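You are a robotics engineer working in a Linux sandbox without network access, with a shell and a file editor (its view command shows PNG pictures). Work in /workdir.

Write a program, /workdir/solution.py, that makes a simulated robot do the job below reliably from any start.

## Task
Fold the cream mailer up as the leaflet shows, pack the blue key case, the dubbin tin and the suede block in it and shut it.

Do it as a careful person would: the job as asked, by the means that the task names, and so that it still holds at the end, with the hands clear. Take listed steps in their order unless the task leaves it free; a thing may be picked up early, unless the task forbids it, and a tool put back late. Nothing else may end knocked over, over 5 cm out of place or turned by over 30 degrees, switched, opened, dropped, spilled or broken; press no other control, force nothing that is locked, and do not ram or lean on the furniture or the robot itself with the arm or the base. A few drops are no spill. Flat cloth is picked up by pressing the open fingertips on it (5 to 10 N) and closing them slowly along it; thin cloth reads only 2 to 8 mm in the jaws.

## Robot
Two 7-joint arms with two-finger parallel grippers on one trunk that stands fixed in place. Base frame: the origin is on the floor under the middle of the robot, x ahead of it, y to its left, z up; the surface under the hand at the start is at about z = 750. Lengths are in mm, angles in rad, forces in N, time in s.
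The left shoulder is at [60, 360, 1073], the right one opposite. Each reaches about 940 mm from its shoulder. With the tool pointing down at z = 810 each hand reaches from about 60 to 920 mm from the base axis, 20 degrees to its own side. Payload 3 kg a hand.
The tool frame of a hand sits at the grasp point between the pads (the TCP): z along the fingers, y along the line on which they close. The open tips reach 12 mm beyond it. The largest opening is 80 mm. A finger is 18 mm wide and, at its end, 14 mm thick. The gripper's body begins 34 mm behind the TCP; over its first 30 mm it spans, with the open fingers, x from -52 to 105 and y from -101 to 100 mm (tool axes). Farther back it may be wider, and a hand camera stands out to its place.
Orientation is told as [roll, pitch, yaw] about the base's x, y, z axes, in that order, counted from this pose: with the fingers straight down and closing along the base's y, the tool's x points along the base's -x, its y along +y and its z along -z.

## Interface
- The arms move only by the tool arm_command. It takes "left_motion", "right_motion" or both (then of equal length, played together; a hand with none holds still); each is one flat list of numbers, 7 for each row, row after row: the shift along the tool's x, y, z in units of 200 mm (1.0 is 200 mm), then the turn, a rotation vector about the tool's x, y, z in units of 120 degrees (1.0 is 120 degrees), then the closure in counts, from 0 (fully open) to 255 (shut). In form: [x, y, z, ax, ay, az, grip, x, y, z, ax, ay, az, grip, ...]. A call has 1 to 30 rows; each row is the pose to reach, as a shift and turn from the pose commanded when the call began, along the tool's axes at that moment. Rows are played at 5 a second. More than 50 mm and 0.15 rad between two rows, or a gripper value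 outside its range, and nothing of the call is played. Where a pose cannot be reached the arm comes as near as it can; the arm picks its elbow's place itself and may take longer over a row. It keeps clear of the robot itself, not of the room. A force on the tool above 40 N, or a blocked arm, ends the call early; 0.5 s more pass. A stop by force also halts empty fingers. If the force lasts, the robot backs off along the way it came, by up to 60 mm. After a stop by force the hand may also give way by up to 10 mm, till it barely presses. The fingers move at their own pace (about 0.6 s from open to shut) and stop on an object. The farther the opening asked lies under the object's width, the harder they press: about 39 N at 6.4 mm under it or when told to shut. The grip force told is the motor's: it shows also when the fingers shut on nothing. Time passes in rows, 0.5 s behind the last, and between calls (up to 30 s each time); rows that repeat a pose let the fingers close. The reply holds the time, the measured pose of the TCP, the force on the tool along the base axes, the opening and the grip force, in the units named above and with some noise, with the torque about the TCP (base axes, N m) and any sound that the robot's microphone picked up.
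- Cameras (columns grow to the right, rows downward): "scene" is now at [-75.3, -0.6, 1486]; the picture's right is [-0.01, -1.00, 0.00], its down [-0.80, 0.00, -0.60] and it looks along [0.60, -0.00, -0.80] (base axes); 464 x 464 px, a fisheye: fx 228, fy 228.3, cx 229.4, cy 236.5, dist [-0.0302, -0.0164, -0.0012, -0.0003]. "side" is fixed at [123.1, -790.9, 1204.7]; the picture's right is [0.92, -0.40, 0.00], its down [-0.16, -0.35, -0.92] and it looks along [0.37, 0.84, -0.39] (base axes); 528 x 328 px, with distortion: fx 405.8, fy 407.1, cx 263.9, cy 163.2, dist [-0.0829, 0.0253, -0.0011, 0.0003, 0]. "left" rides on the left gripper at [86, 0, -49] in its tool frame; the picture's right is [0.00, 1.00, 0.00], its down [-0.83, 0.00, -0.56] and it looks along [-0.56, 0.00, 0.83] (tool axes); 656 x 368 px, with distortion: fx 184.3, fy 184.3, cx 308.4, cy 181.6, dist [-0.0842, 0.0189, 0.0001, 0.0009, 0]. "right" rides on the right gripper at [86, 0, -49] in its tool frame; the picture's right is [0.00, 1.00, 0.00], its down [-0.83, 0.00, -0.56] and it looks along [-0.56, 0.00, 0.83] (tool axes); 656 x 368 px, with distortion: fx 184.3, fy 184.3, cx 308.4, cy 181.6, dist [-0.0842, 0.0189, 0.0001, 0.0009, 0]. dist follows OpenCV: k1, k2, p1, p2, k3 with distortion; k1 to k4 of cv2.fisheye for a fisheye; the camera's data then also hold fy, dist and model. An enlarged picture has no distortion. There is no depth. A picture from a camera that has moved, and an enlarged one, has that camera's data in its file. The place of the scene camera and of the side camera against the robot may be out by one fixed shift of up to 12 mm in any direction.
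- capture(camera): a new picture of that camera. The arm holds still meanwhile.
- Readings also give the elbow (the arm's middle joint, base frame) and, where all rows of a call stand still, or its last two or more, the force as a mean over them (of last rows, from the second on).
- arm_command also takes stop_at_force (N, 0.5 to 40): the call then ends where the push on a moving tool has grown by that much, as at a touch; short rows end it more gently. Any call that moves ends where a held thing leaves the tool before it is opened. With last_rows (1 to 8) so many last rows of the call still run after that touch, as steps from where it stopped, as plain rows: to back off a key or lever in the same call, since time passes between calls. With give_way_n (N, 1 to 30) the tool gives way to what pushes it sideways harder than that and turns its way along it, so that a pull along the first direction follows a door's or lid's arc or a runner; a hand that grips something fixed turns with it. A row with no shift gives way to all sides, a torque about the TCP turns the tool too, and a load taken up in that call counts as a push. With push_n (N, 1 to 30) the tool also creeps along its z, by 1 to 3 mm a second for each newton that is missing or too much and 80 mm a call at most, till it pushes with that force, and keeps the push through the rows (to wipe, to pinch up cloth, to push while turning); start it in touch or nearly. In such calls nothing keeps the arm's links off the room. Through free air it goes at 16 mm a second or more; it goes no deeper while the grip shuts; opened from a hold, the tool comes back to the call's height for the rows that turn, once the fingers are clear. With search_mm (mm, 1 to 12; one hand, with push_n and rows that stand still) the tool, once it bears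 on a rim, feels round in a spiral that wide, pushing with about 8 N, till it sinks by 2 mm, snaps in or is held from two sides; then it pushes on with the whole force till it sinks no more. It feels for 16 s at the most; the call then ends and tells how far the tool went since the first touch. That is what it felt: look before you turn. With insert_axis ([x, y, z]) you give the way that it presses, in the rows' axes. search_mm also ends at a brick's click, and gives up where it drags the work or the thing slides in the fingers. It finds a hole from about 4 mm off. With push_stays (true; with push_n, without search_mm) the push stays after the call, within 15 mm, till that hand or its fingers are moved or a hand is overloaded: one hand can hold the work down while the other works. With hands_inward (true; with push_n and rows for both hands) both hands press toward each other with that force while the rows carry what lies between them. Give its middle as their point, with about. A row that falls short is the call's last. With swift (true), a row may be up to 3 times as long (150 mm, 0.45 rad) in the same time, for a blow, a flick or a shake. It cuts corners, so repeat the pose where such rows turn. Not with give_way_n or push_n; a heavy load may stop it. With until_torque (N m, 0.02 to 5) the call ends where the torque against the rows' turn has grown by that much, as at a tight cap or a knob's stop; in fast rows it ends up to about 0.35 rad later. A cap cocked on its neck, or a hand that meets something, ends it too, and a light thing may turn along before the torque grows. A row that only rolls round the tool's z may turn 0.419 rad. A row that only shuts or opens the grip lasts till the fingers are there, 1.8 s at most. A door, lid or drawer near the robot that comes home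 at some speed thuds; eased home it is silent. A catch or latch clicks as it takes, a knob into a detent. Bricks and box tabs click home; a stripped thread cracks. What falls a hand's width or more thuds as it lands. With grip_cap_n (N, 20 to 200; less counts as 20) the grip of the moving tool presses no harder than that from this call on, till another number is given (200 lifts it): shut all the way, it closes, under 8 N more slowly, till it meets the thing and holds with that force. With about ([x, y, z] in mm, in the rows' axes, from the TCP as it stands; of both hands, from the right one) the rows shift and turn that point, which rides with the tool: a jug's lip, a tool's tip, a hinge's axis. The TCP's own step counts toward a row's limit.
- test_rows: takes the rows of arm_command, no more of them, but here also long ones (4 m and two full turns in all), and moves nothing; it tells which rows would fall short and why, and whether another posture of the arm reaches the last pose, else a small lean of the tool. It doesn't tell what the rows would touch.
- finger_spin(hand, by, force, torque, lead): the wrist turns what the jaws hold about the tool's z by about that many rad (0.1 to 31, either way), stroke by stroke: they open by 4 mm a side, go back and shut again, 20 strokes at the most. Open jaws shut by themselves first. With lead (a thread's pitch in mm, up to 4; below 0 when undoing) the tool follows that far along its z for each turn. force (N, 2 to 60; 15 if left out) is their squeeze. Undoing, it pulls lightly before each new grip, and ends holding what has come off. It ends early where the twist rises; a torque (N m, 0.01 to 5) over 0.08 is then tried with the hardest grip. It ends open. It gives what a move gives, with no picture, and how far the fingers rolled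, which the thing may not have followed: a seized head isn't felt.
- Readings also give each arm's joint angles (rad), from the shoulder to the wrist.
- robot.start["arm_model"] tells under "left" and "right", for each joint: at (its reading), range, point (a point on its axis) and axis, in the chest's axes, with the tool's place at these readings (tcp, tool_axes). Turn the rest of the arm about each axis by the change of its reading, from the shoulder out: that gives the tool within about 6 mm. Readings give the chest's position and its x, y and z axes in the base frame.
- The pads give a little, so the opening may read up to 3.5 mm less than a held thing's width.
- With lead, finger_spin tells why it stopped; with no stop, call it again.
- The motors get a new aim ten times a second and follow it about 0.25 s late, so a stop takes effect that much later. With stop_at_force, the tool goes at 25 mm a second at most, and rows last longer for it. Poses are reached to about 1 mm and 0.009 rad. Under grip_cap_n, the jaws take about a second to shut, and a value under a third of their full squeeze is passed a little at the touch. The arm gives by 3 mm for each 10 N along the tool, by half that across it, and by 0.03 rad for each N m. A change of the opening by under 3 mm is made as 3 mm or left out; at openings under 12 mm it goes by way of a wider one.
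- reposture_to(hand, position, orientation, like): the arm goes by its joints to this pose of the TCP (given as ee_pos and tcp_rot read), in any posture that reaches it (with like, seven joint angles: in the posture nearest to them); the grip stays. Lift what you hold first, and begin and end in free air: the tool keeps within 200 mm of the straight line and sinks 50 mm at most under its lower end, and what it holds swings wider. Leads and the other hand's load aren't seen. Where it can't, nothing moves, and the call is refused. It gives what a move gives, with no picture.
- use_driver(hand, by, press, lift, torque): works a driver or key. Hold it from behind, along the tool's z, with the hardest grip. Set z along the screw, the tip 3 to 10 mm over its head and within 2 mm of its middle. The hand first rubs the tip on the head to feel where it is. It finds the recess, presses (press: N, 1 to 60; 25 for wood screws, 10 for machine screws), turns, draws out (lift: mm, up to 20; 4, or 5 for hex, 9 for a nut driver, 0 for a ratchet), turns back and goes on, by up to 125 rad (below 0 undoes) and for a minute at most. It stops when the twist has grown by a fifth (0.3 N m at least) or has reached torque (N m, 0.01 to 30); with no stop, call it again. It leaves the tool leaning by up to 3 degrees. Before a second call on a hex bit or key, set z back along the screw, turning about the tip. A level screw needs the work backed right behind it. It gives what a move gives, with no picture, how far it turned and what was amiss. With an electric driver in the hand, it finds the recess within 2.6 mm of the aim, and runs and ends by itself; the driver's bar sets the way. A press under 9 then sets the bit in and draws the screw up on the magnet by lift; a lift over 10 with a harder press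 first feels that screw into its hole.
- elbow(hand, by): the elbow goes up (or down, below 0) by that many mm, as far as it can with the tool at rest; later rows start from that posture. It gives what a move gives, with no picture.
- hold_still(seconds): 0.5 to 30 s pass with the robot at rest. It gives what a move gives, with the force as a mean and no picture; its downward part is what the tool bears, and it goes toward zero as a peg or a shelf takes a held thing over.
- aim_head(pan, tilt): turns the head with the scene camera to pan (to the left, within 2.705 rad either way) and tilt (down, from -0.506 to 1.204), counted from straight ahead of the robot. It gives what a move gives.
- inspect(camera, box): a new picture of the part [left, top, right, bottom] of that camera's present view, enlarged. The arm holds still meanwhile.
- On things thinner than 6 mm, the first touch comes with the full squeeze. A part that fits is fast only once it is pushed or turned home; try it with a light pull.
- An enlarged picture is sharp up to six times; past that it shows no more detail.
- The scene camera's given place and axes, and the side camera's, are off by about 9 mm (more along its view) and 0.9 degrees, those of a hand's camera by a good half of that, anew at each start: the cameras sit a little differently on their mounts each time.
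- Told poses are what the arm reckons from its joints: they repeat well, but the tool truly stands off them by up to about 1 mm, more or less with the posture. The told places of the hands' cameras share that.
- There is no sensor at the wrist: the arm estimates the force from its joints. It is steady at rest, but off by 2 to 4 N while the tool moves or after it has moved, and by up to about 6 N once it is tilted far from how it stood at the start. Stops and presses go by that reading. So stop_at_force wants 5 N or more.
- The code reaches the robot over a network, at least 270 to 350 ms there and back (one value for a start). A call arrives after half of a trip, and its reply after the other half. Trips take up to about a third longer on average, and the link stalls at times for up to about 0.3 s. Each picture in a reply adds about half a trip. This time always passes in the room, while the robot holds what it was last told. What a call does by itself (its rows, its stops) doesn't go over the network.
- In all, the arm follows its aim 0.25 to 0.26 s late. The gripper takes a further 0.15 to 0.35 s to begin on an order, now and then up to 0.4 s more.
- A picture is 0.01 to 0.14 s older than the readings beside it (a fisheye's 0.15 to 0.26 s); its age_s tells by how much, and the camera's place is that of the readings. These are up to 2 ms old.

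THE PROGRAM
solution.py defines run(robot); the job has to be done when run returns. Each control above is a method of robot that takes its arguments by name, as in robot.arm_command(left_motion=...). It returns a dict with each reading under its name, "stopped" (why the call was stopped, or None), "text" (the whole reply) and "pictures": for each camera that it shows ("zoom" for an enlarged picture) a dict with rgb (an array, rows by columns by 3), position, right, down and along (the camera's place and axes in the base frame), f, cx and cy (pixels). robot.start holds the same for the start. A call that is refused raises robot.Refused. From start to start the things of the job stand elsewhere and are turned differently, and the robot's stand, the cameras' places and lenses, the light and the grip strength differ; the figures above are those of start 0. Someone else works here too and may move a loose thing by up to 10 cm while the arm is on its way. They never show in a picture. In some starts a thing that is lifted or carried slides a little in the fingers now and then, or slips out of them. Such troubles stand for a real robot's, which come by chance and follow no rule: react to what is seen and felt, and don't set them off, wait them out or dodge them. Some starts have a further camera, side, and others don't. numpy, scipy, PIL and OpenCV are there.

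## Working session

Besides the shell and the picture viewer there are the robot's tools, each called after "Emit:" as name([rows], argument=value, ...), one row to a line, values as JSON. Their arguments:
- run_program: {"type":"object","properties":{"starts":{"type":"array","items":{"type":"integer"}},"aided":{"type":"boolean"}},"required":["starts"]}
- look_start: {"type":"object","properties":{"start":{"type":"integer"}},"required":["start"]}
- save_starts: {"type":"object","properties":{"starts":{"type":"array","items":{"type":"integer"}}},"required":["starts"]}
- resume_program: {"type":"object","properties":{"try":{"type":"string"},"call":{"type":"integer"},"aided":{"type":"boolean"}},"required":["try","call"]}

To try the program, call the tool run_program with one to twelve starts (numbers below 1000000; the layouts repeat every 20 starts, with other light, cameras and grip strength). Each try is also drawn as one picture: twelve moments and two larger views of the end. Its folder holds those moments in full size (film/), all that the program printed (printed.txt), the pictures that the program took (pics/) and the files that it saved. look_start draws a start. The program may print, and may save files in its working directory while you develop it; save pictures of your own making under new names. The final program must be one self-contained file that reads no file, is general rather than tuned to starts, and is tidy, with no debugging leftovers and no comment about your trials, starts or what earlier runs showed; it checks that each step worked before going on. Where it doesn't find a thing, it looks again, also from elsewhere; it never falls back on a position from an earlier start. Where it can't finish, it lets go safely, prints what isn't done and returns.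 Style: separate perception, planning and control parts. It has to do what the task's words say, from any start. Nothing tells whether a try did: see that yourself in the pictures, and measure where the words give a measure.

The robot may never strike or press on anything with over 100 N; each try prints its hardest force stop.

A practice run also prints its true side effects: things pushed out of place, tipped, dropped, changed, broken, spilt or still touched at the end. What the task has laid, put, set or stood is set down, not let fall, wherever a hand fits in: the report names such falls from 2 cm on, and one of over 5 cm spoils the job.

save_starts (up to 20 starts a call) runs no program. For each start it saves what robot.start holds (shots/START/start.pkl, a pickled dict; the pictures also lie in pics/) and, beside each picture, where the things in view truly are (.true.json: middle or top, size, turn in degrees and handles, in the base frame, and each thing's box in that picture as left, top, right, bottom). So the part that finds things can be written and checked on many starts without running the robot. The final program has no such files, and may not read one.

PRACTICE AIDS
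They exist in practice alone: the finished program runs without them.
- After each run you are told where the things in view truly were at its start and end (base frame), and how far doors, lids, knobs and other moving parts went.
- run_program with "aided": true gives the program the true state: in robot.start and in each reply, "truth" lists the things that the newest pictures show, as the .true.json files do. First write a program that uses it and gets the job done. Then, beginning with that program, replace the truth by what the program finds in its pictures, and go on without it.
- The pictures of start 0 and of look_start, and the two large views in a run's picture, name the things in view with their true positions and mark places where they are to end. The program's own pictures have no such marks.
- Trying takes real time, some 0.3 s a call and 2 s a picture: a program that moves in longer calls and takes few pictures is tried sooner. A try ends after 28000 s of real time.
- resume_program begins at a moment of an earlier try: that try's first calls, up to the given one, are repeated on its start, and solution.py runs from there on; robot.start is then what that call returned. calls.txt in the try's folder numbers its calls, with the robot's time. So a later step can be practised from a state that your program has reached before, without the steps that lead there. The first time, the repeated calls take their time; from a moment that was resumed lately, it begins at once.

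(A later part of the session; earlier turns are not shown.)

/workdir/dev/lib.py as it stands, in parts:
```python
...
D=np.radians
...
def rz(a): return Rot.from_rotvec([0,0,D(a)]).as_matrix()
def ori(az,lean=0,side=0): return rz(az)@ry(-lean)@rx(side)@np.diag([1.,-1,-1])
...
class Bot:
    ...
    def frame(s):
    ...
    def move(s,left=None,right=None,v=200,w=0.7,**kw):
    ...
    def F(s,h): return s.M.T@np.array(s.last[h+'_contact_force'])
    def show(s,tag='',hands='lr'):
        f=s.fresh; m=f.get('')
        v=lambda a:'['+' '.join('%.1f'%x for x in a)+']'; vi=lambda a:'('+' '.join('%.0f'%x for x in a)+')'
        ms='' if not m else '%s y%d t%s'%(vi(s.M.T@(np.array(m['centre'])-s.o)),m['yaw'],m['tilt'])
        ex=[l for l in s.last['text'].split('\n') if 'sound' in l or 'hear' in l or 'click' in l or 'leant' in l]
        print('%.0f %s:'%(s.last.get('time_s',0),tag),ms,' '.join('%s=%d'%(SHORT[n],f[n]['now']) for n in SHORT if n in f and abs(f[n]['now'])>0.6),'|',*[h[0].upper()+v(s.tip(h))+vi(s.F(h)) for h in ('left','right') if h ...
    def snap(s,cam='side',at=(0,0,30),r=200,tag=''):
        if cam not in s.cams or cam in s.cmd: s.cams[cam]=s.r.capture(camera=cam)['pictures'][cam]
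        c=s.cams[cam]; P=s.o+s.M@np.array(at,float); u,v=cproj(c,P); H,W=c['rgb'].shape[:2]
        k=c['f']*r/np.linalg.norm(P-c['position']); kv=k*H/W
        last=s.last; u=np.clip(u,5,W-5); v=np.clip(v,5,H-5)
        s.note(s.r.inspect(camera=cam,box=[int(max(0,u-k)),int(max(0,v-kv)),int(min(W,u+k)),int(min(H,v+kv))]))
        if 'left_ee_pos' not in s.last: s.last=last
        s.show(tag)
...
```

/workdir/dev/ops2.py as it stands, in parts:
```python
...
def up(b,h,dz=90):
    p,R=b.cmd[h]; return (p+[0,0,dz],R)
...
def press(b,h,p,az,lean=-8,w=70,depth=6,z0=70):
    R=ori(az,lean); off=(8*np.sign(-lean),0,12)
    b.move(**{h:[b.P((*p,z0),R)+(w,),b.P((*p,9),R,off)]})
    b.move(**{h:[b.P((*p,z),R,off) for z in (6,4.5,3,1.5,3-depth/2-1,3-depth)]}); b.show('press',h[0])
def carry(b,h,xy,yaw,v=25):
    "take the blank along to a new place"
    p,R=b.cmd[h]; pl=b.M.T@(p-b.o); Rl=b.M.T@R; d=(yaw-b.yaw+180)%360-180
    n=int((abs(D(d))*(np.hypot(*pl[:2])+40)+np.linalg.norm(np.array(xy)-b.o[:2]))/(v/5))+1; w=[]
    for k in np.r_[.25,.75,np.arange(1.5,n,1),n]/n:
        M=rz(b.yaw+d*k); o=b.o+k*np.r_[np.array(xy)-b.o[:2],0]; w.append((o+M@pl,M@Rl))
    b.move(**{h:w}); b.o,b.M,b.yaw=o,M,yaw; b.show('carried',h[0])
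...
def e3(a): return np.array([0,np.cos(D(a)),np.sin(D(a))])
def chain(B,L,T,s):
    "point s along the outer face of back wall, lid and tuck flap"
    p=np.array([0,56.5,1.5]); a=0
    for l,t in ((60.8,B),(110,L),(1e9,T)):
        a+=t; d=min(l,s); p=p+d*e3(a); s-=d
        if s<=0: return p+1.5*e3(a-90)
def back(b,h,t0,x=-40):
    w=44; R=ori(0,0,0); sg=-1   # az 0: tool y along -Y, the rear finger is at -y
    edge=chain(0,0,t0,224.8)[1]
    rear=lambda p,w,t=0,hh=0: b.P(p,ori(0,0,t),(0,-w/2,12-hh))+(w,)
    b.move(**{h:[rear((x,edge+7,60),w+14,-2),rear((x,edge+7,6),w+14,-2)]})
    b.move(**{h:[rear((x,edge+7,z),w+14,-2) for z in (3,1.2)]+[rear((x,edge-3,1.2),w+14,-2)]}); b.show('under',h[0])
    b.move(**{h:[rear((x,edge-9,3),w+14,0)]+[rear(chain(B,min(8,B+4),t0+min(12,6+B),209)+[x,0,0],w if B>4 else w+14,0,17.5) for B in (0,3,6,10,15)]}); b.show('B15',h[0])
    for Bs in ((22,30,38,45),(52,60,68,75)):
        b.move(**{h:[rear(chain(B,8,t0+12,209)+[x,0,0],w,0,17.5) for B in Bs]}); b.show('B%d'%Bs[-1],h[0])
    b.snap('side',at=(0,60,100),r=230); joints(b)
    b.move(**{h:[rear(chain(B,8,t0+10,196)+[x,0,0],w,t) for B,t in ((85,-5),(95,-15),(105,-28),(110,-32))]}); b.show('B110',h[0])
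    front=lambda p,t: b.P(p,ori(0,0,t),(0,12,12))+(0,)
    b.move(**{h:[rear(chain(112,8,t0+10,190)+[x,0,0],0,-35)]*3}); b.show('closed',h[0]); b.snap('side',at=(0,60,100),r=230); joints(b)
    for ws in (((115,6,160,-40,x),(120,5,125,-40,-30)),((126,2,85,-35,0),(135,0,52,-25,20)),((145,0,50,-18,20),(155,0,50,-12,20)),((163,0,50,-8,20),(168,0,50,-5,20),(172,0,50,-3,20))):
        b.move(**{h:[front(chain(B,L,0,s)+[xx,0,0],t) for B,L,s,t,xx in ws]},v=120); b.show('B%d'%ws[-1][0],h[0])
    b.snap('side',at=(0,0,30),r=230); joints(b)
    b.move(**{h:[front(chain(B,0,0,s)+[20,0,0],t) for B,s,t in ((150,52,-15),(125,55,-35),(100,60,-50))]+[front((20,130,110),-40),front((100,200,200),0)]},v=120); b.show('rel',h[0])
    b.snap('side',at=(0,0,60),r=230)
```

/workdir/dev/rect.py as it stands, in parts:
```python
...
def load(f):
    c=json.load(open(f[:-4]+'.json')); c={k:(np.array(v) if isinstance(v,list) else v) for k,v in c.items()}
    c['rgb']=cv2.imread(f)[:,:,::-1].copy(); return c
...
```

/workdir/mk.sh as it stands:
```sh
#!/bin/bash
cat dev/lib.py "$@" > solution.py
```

View /workdir/pics/sheet.png

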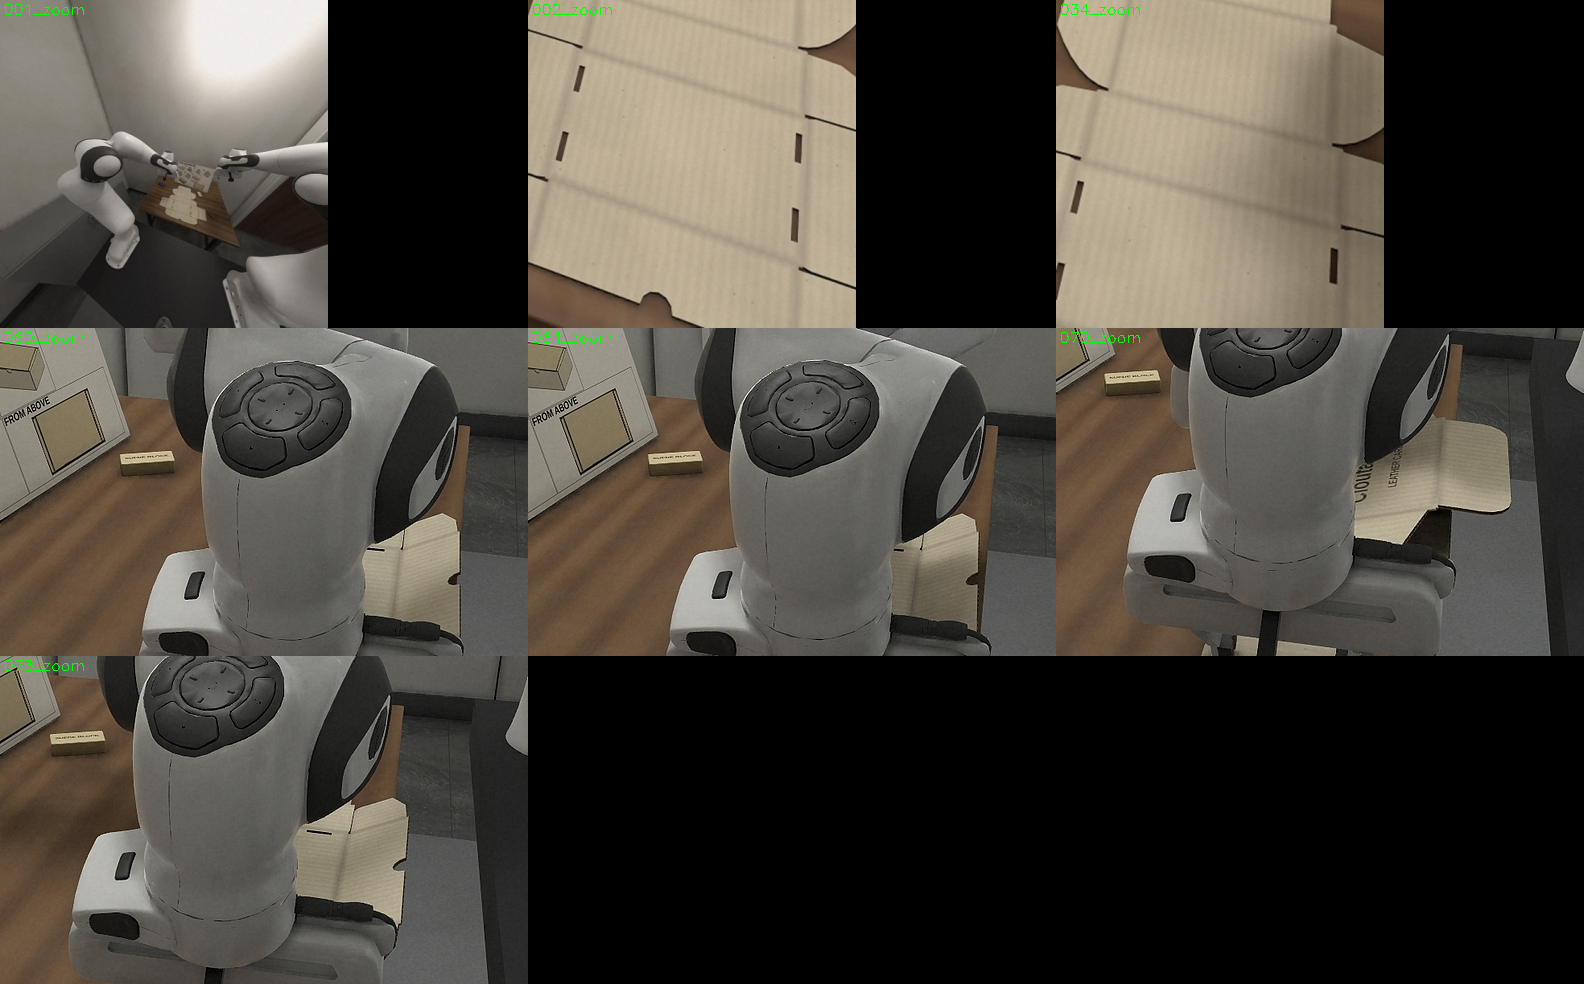

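```bash
cd /workdir; python3 - <<'E'
s=open('dev/ops2.py').read()
i=s.index("def back(")
s=s[:i]+'''def back(b,h,t0,x=-40):
    w=44
    edge=chain(0,0,t0,224.8)[1]
    rear=lambda p,w,t=0,hh=0: b.P(p,ori(0,0,t),(0,-w/2,12-hh))+(w,)
    b.move(**{h:[rear((x,edge+7,60),w+14,-2),rear((x,edge+7,6),w+14,-2)]})
    b.move(**{h:[rear((x,edge+7,z),w+14,-2) for z in (3,1.2)]+[rear((x,edge-3,1.2),w+14,-2)]}); b.show('under',h[0])
    b.move(**{h:[rear((x,edge-9,3),w+14,0)]+[rear(chain(B,min(10,B+4),t0+6,209)+[x,0,0],w if B>4 else w+14,0,17.5) for B in (0,3,6,10,15,22,30,38,45,52,60,68,75)]}); b.show('B75',h[0])
    b.move(**{h:[rear(chain(B,10,t0+5,s)+[x,0,0],w,t) for B,t,s in ((85,-5,196),(95,-15,196),(105,-28,198),(112,-37,200),(118,-42,200))]}); b.show('B118',h[0])
    front=lambda p,t: b.P(p,ori(0,0,t),(0,12,12))+(0,)
    b.move(**{h:[rear(chain(118,10,t0+5,200)+[x,0,0],w,-42) for w in (33,22,11,0,0,0)]}); b.show('closed',h[0])
    b.move(**{h:[front(chain(B,L,0,s)+[xx,0,0],t) for B,L,s,t,xx in ((118,8,165,-42,x),(120,6,125,-42,-30),(124,3,85,-38,0),(130,0,54,-28,20))]},v=120); b.show('B130',h[0])
    for B in (138,144,150,155):
        b.move(**{h:[front(chain(B,0,0,53)+[20,0,0],-20)]*2},v=12); b.show('B%d'%B,h[0])
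        if b.F(h)[2]>24: break
    b.move(**{h:[front(chain(B,0,0,s)+[20,0,0],t) for B,s,t in ((135,53,-25),(115,55,-40),(95,60,-52))]+[front((20,130,110),-40),front((150,150,200),0)]},v=120); b.show('rel',h[0])
def fpt(t,r): return np.array([0,-56.5,1.5])+r*e3(180-t)+1.5*e3(270-t)
def front(b,h,t0,x=35):
    P=lambda p,lean,hh=0: b.P(p+np.array([x,0,0]),ori(-90,lean),(-9,0,12-hh))+(0,)
    E=fpt(t0,60.3)
    b.move(**{h:[P(E+[0,-12,80],-10,15),P(E+[0,-8,0],-15,15)]})
    for ts in ((t0,t0+5,t0+12,t0+20,t0+30),(65,75)):
        b.move(**{h:[P(fpt(t,60.3),-15,np.interp(t,[t0,70],[15,11])) for t in ts]},v=80); b.show('F%d'%ts[-1],h[0])
    b.move(**{h:[P(fpt(t,50),np.interp(t,[90,130],[-15,0])) for t in (85,95,105,115,123,130)]},v=80); b.show('F130',h[0])
    for t in (138,144,150,155):
        b.move(**{h:[P(fpt(t,52),0)]*2},v=12); b.show('F%d'%t,h[0])
        if b.F(h)[2]>24: break
    b.move(**{h:[P(fpt(t,52),0) for t in (130,110,90)]+[P(fpt(70,52)+[0,-8,0],0),P(fpt(70,52)+[0,-8,60],0)]},v=100); b.show('rel',h[0])
'''
open('dev/ops2.py','w').write(s)
E
cat > dev/e8.py <<'E'
def run(robot):
    b=Bot(robot); b.snap('scene',r=330); b.frame(); p,R=b.cmd['left']; b.cmd['left']=(p-[0,0,5],R)
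    back(b,'right',20)
    b.snap('scene',at=(0,0,0),r=100); b.frame()
    b.move(left=[up(b,'left',10),up(b,'left',40)])
    for (xy,yaw,v,dep,lean) in (((400,45),-90,10,3,0),((450,45),-90,25,3,0),((480,20),-90,10,5,0),((480,20),-105,20,4,0),((480,20),-90,40,4,0)):
        press(b,'left',(-190,0),-180,lean,depth=dep,z0=30); carry(b,'left',xy,yaw,v); b.move(left=[up(b,'left',10),up(b,'left',30)]); b.frame()
    press(b,'left',(-205,0),-180,-10,depth=5)
    b.move(right=[b.P((180,-50,200),ori(-45)),b.P((60,-120,160),ori(-90))+(0,)])
    front(b,'right',26)
    b.snap('side',at=(0,0,60),r=230)
E
./mk.sh dev/ops2.py dev/e8.py
```

```text
(no output)
```

Emit:
resume_program(try="runs/021_start17", call=39, aided=true)

```text
start 17: the program ran to its end; ended at 182 s after 49 calls; force stops 6, the hardest at 40 N; side effects: mailer left inner is still touched; picture: runs/022_start17/film.png
truly, at the start (base frame, mm): cream mailer middle [403.0, 3.0, 751.0], turned -91.0 degrees; blue key case middle [623.0, 300.0, 758.0], turned -105.0 degrees; cream mailer inside top [407.0, 3.0, 753.0], turned -91.0 degrees; dubbin tin middle [423.0, -266.0, 758.0], turned 6.0 degrees; suede block middle [618.0, -174.0, 758.0], turned -155.0 degrees; cream mailer left back ear middle [490.0, 117.0, 751.0], turned to 0.0 degrees (shut 90.0, open 0.0); cream mailer left inner wall middle [405.0, 194.0, 751.0], turned to 0.0 degrees (shut 90.0, open 0.0); cream mailer left wall top middle [404.0, 161.0, 751.0], turned to 0.0 degrees (shut 90.0, open 0.0); cream mailer left outer wall middle [404.0, 127.0, 751.0], turned to -0.0 degrees (shut 90.0, open 0.0); cream mailer left lid wing middle [577.0, 105.0, 751.0], turned to 0.0 degrees (shut 90.0, open 0.0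); cream mailer back wall middle [490.0, 2.0, 751.0], turned to -0.0 degrees (shut 90.0, open 0.0); cream mailer left front ear middle [318.0, 118.0, 751.0], turned to -0.0 degrees (shut 90.0, open 0.0); cream mailer lid middle [575.0, 1.0, 751.0], turned to -0.0 degrees (shut 90.0, open 0.0); cream mailer tuck flap middle [657.0, 0.0, 751.0], turned to -0.0 degrees (shut 90.0, open 0.0); leaflet middle [775.0, -69.0, 895.0], turned -100.0 degrees; cream mailer front wall middle [316.0, 4.0, 751.0], turned to 0.0 degrees (shut 90.0, open 0.0)
truly, at the end (base frame, mm): cream mailer middle [414.0, 51.0, 752.0], turned -80.0 degrees; blue key case middle [623.0, 300.0, 758.0], turned -105.0 degrees; cream mailer inside top [418.0, 52.0, 753.0], turned -80.0 degrees; dubbin tin middle [423.0, -266.0, 758.0], turned 6.0 degrees; suede block middle [618.0, -174.0, 758.0], turned -155.0 degrees; cream mailer left inner wall middle [382.0, 240.0, 751.0], turned to 0.3 degrees (shut 90.0, open 0.0); cream mailer left wall top middle [387.0, 207.0, 751.0], turned to -0.3 degrees (shut 90.0, open 0.0); cream mailer left outer wall middle [393.0, 174.0, 752.0], turned to -0.0 degrees (shut 90.0, open 0.0); cream mailer left front ear middle [326.0, 153.0, 778.0], turned to -0.1 degrees (shut 90.0, open 0.0); cream mailer left back ear middle [458.0, 175.0, 780.0], turned to -5.5 degrees (shut 90.0, open 0.0); cream mailer front wall middle [345.0, 40.0, 779.0], turned to 64.0 degrees (shut 90.0, open 0.0); cream mailer right front ear middle [365.0, -74.0, 778.0], turned to 0.0 degrees (shut 90.0, open 0.0); cream mailer left lid wing middle [474.0, 167.0, 866.0], turned to 0.2 degrees (shut 90.0, open 0.0); cream mailer right outer wall middle [434.0, -71.0, 752.0], turned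 to 0.1 degrees (shut 90.0, open 0.0); cream mailer back wall middle [475.0, 62.0, 782.0], turned to 78.7 degrees (shut 90.0, open 0.0); cream mailer lid middle [491.0, 64.0, 865.0], turned to 0.6 degrees (shut 90.0, open 0.0)
truly, parts that move: cream mailer left back ear turns from 90 (shut) to 0 (open) degrees: 0 at the start, -18.7 to 0.1 on the way, -5.5 at the end; cream mailer left inner wall turns from 90 (shut) to 0 (open) degrees: 0 at the start, 0 to 0.8 on the way, 0.3 at the end; cream mailer left wall top turns from 90 (shut) to 0 (open) degrees: 0 at the start, -0.5 to 0.9 on the way, -0.3 at the end; cream mailer left outer wall turns from 90 (shut) to 0 (open) degrees: -0 at the start, -0 to 1.7 on the way, -0 at the end; cream mailer left lid wing turns from 90 (shut) to 0 (open) degrees: 0 at the start, 0 to 0.2 on the way, 0.2 at the end; cream mailer back wall turns from 90 (shut) to 0 (open) degrees: -0 at the start, -0 to 145.5 on the way, 78.7 at the end; cream mailer left front ear turns from 90 (shut) to 0 (open) degrees: -0 at the start, -0.1 to -0 on the way, -0.1 at the end; cream mailer lid turns from 90 (shut) to 0 (open) degrees: -0 at the start, -0 to 10.9 on the way, 0.6 at the end
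53.5 stopped in row 6 (left hand): the force on the tool passed its limit at 40 N (the readings are from after the stop); the commanded pose is now the measured one ['stops so far: 4, the hardest at 40 N', 'stopped in row 6 (left hand): the force on the tool passed its limit at 40 N (the readings are from after the stop); the commanded pose is now the measured one']
143 carried: (-26 -103 2) y-88 t0 B=81 L=0 T=21 lb=-5 rb=-5 | L[-215.1 -110.2 3.4](-1 -1 2)
frame [376.6  46.  750. ] -88.0
148 press: (-0 0 2) y-88 t0 B=81 L=0 T=21 lb=-5 rb=-5 | L[-190.0 0.4 3.2](-3 -5 16)
  !! left err 101.9 stopped in row 5 (left hand): the force on the tool passed its limit at 40 N (the readings are from after the stop); the commanded pose is now the measured one ['stops so far: 5, the hardest at 40 N', 'stopped in row 5 (left hand): the force on the tool passed its limit at 40 N (the readings are from after the stop); the commanded pose is now the measured one']
149 carried: (1 -105 2) y-88 t0 B=81 L=0 T=21 lb=-5 rb=-5 | L[-180.7 -158.9 3.4](0 -1 0)
frame [378.6  45.6 750. ] -88.0
154 press: (-0 -1 2) y-88 t0 B=81 L=0 T=21 lb=-5 rb=-5 | L[-190.1 0.6 3.4](-4 -3 18)
  !! left err 104.9 stopped in row 4 (left hand): the force on the tool passed its limit at 40 N (the readings are from after the stop); the commanded pose is now the measured one ['stops so far: 6, the hardest at 40 N', 'stopped in row 4 (left hand): the force on the tool passed its limit at 40 N (the readings are from after the stop); the commanded pose is now the measured one']
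156 carried: (-25 -97 2) y-88 t0 B=80 L=0 T=21 lb=-5 rb=-5 | L[-214.5 -101.9 3.4](-1 -1 -0)
frame [382.9  44.6 750. ] -88.0
160 press: (-0 0 2) y-88 t0 B=80 L=0 T=21 lb=-5 rb=-5 | L[-197.1 0.4 4.5](-1 -2 18)
168 F56: (-0 3 6) y-88 t2 B=80 F=50 lI=0 lT=0 lb=-5 | R[34.8 -98.1 36.8](-0 -0 1)
169 F75: (-1 10 9) y-86 t3 B=80 F=60 lI=0 lO=1 lT=0 lb=-5 | R[35.2 -80.7 46.5](0 -2 -1)
171 F130: (-4 22 1) y-83 t0 B=78 F=98 lb=-5 rb=-5 | R[34.3 -35.4 42.8](-2 -3 5)
173 F138: (-4 25 1) y-82 t0 B=78 F=103 lb=-5 rb=-5 | R[34.7 -29.5 39.4](2 -3 2)
175 F144: (-4 26 1) y-82 t0 B=78 F=108 lb=-5 rb=-5 | R[35.0 -25.8 34.8](1 -4 2)
176 F150: (-4 28 1) y-81 t0 B=78 F=113 lb=-5 rb=-5 | R[34.5 -22.4 30.2](0 -2 3)
178 F155: (-5 30 2) y-81 t0 B=78 F=115 lb=-5 rb=-5 | R[35.0 -20.5 26.6](-0 -3 2)
180 rel: (-5 31 2) y-80 t0 B=78 F=64 lb=-5 | R[35.5 -92.7 109.8](-1 2 1)
180 : (-5 31 2) y-80 t0 B=78 F=64 lb=-5 | L[-196.7 1.8 4.4](-0 3 16) R[35.5 -92.7 109.8](-1 2 1)
```

```bash
cd /workdir; cut -c1-150 runs/022*/printed.txt | head -24; sed -i "s/r\['stopped'\],\[l for l in r\['text'\].split('\\\\n') if not l.startswith(('left_','right_','chest','head','time'))and 'allow a turn' not in l\])/(r['stopped'] or '')[:60],[l[40:200] for l in r['text'].split('\\\\n') if 'reach' in l or 'leant' in l])/" dev/lib.py; grep -n "'  !!'" dev/lib.py
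```

```text
97 : (365 47 2) y-87 t0 T=20 | L[355.6 248.4 6.1](-2 1 17) R[621.3 79.3 43.6](1 1 -0)
frame [365.5  46.7 750. ] -87.0
101 under: (-0 -0 1) y-87 t0 F=26 T=21 | R[-39.6 246.9 2.4](1 2 1)
105 B75: (-0 -0 2) y-88 t0 B=76 F=26 L=10 T=25 | R[-39.8 48.1 188.7](-0 2 -0)
107 B118: (-0 -0 2) y-88 t0 B=119 F=26 L=9 T=24 | R[-40.2 -81.2 171.7](3 0 1)
109 closed: (-0 -0 1) y-88 t0 B=121 F=26 L=7 T=23 | R[-40.4 -65.0 156.6](-0 1 1)
112 B130: (-0 1 1) y-87 t0 B=129 L=1 | R[20.2 34.2 38.8](-2 3 1)
114 B138: (-0 -0 1) y-88 t0 B=135 L=1 lb=-1 rb=-1 | R[19.9 30.9 35.7](-2 4 2)
116 B144: (-0 -0 1) y-88 t0 B=139 F=26 L=1 lb=-5 rb=-5 | R[19.7 27.9 32.9](-1 6 6)
117 B150: (-0 -0 1) y-88 t0 B=142 F=26 L=1 lb=-11 rb=-11 | R[19.9 25.8 30.3](2 6 11)
118 B155: (-0 -0 1) y-88 t0 B=145 F=26 L=1 lb=-18 rb=-18 | R[19.8 24.0 27.7](2 5 13)
123 rel: (-0 -1 1) y-88 t0 B=82 L=0 T=21 lb=-5 rb=-5 | R[150.4 162.1 199.8](-0 2 -0)
123 : (-0 -1 1) y-88 t0 B=82 L=0 T=21 lb=-5 rb=-5 | L[-201.9 0.9 6.1](-2 1 16) R[150.4 162.1 199.8](-0 2 -0)
frame [364.3  47.  750. ] -88.0
128 press: (-0 -0 2) y-88 t0 B=82 F=26 L=0 T=21 lb=-5 | L[-189.9 -0.0 3.2](-1 -2 18)
  !! left err 39.1 stopped in row 7 (left hand): the force on the tool passed its limit at 40 N (the readings are from after the stop); the commanded 
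130 carried: (-2 -32 2) y-88 t0 B=81 F=26 L=0 T=21 lb=-5 | L[-192.2 -38.9 3.3](-2 -1 2)
frame [367.6  47.  750. ] -88.0
135 press: (-0 0 2) y-88 t0 B=81 F=26 L=0 T=21 lb=-5 | L[-190.1 0.6 3.2](-1 -3 12)
  !! left err 81.1 stopped in row 5 (left hand): the force on the tool passed its limit at 40 N (the readings are from after the stop); the commanded 
137 carried: (-2 -76 1) y-88 t0 B=81 L=0 T=21 lb=-5 rb=-5 | L[-191.7 -81.0 3.4](1 0 -1)
frame [373.9  46.3 750. ] -88.0
141 press: (0 0 2) y-88 t0 B=81 F=26 L=0 T=21 lb=-5 | L[-189.6 -0.2 3.0](-2 -2 21)
  !! left err 53.5 stopped in row 6 (left hand): the force on the tool passed its limit at 40 N (the readings are from after the stop); the commanded 
88:                    if not (kw.get('stop_at_force') or 'push_n' in kw): print('  !!',h,'err %.1f'%e,(r['stopped'] or '')[:60],[l[40:200] for l in r['text'].split('\n') if 'reach' in l or 'leant' in l])
```

```bash
cd /workdir; cat > dev/ik.py <<'E'
import pickle,numpy as np
from scipy.optimize import least_squares
exec(open('/workdir/dev/lib.py').read().split('PARTS=')[0])
AM=pickle.load(open('/workdir/shots/17/start.pkl','rb'))['arm_model']
def fk(h,q):
    m=AM[h]; R=np.eye(3); t=np.zeros(3); pts=[]
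    for i in range(7):
        p=np.array(m['point'][i]); pts.append(R@p+t+[0,0,1073])
        a=np.array(m['axis'][i]); Ri=Rot.from_rotvec(a/np.linalg.norm(a)*(q[i]-m['at'][i])).as_matrix()
        t=t+R@(p-Ri@p); R=R@Ri
    return R@m['tcp']+t+[0,0,1073],R@np.array(m['tool_axes']).T,pts
def ik(h,p,R,q0,wm=.02):
    rg=np.array(AM[h]['range']); home=D([15,10,10,140,0,45,0])
    def f(q):
        a,b,_=fk(h,q); return np.r_[(a-p)/20,Rot.from_matrix(b.T@R).as_rotvec()*10,(q-q0)*wm,(q-home)*np.array([1,1,1,0,.3,0,0])*wm*.5]
    r=least_squares(f,np.clip(q0,rg[:,0]+.03,rg[:,1]-.03),bounds=(rg[:,0]+.02,rg[:,1]-.02),max_nfev=60)
    return r.x,np.linalg.norm(r.fun[:6])
def W(p,R,c=(480,0)):
    M=rz(-90); Rw=M@R; return np.array([*c,750.])+M@np.array(p,float)-Rw[:,2]*12,Rw
def follow(h,poses,q=None,n=6):
    q=D([15,10,10,140,0,45,18.]) if q is None else q; p0,R0_,_=fk(h,q)
    for p,R in poses:
        rv=Rot.from_matrix(R0_.T@R).as_rotvec(); worst=0
        for k in np.arange(1,n+1)/n:
            q,e=ik(h,p0+(p-p0)*k,R0_@Rot.from_rotvec(rv*k).as_matrix(),q); worst=max(worst,e)
        p0,R0_=p,R; pts=fk(h,q)[2]
        print('  ',np.degrees(q).round().astype(int),'err %.2f'%worst,'elbow',pts[3].round(),'wrist',pts[5].round())
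    return q
E
python3 - <<'E'
exec(open('/workdir/dev/ik.py').read())
print('via -180'); follow('right',[W((250,0,150),ori(-90)),W((200,0,100),ori(-90,0,-40)),W((140,20,40),ori(180,65)),W((70,35,40),ori(180,65)),W((130,50,120),ori(180,90))])
print('via +90'); follow('right',[W((250,0,150),ori(0)),W((200,0,100),ori(90,0,30)),W((140,20,40),ori(180,65)),W((70,35,40),ori(180,65)),W((130,50,120),ori(180,90))])
print('cam down'); follow('right',[W((250,0,150),ori(0)),W((200,50,130),ori(0,-45)),W((130,50,130),ori(0,-90)),W((50,50,130),ori(0,-70))])
E
```

```text
via -180
   [ 10  -3   5 150   0  34  14] err 0.00 elbow [ 122. -342. 1393.] wrist [ 395. -272. 1119.]
   [  6   9   5 145  70  41 -50] err 0.00 elbow [ 189. -339. 1372.] wrist [ 424. -289. 1061.]
   [  3  30   4 134  89  62  18] err 0.00 elbow [ 290. -340. 1304.] wrist [ 473. -303.  958.]
   [ 10  33   7 128  95  58  20] err 0.00 elbow [ 296. -309. 1293.] wrist [ 484. -234.  957.]
   [ -1  33   2 128  91  88  18] err 0.00 elbow [ 303. -361. 1292.] wrist [ 502. -349.  954.]
via +90
   [ 10  -3   5 150   0  34 -76] err 0.00 elbow [ 122. -342. 1393.] wrist [ 395. -272. 1119.]
   [ -48   15   63  149   44   23 -208] err 0.00 elbow [ 194. -399. 1368.] wrist [ 402. -274. 1060.]
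   [ -59   77   47  136  -90  -10 -208] err 2.59 elbow [ 275. -605. 1088.] wrist [ 401. -343.  824.]
   [ -58   91   55  130  -90    4 -208] err 2.47 elbow [ 286. -590. 1023.] wrist [ 430. -282.  828.]
   [ -58   96   64  108 -163  -32 -129] err 3.07 elbow [ 287. -584. 1002.] wrist [ 555. -351.  834.]
cam down
   [ 10  -3   5 150   0  34 -76] err 0.00 elbow [ 122. -342. 1393.] wrist [ 395. -272. 1119.]
   [   3   12    4  137   67   49 -137] err 0.00 elbow [ 203. -346. 1366.] wrist [ 470. -309. 1080.]
   [  -3   32    4  129   90   88 -161] err 0.00 elbow [ 297. -365. 1298.] wrist [ 501. -349.  963.]
   [  11   23    6  130   94   63 -151] err 0.00 elbow [ 254. -313. 1332.] wrist [ 488. -229. 1028.]
```

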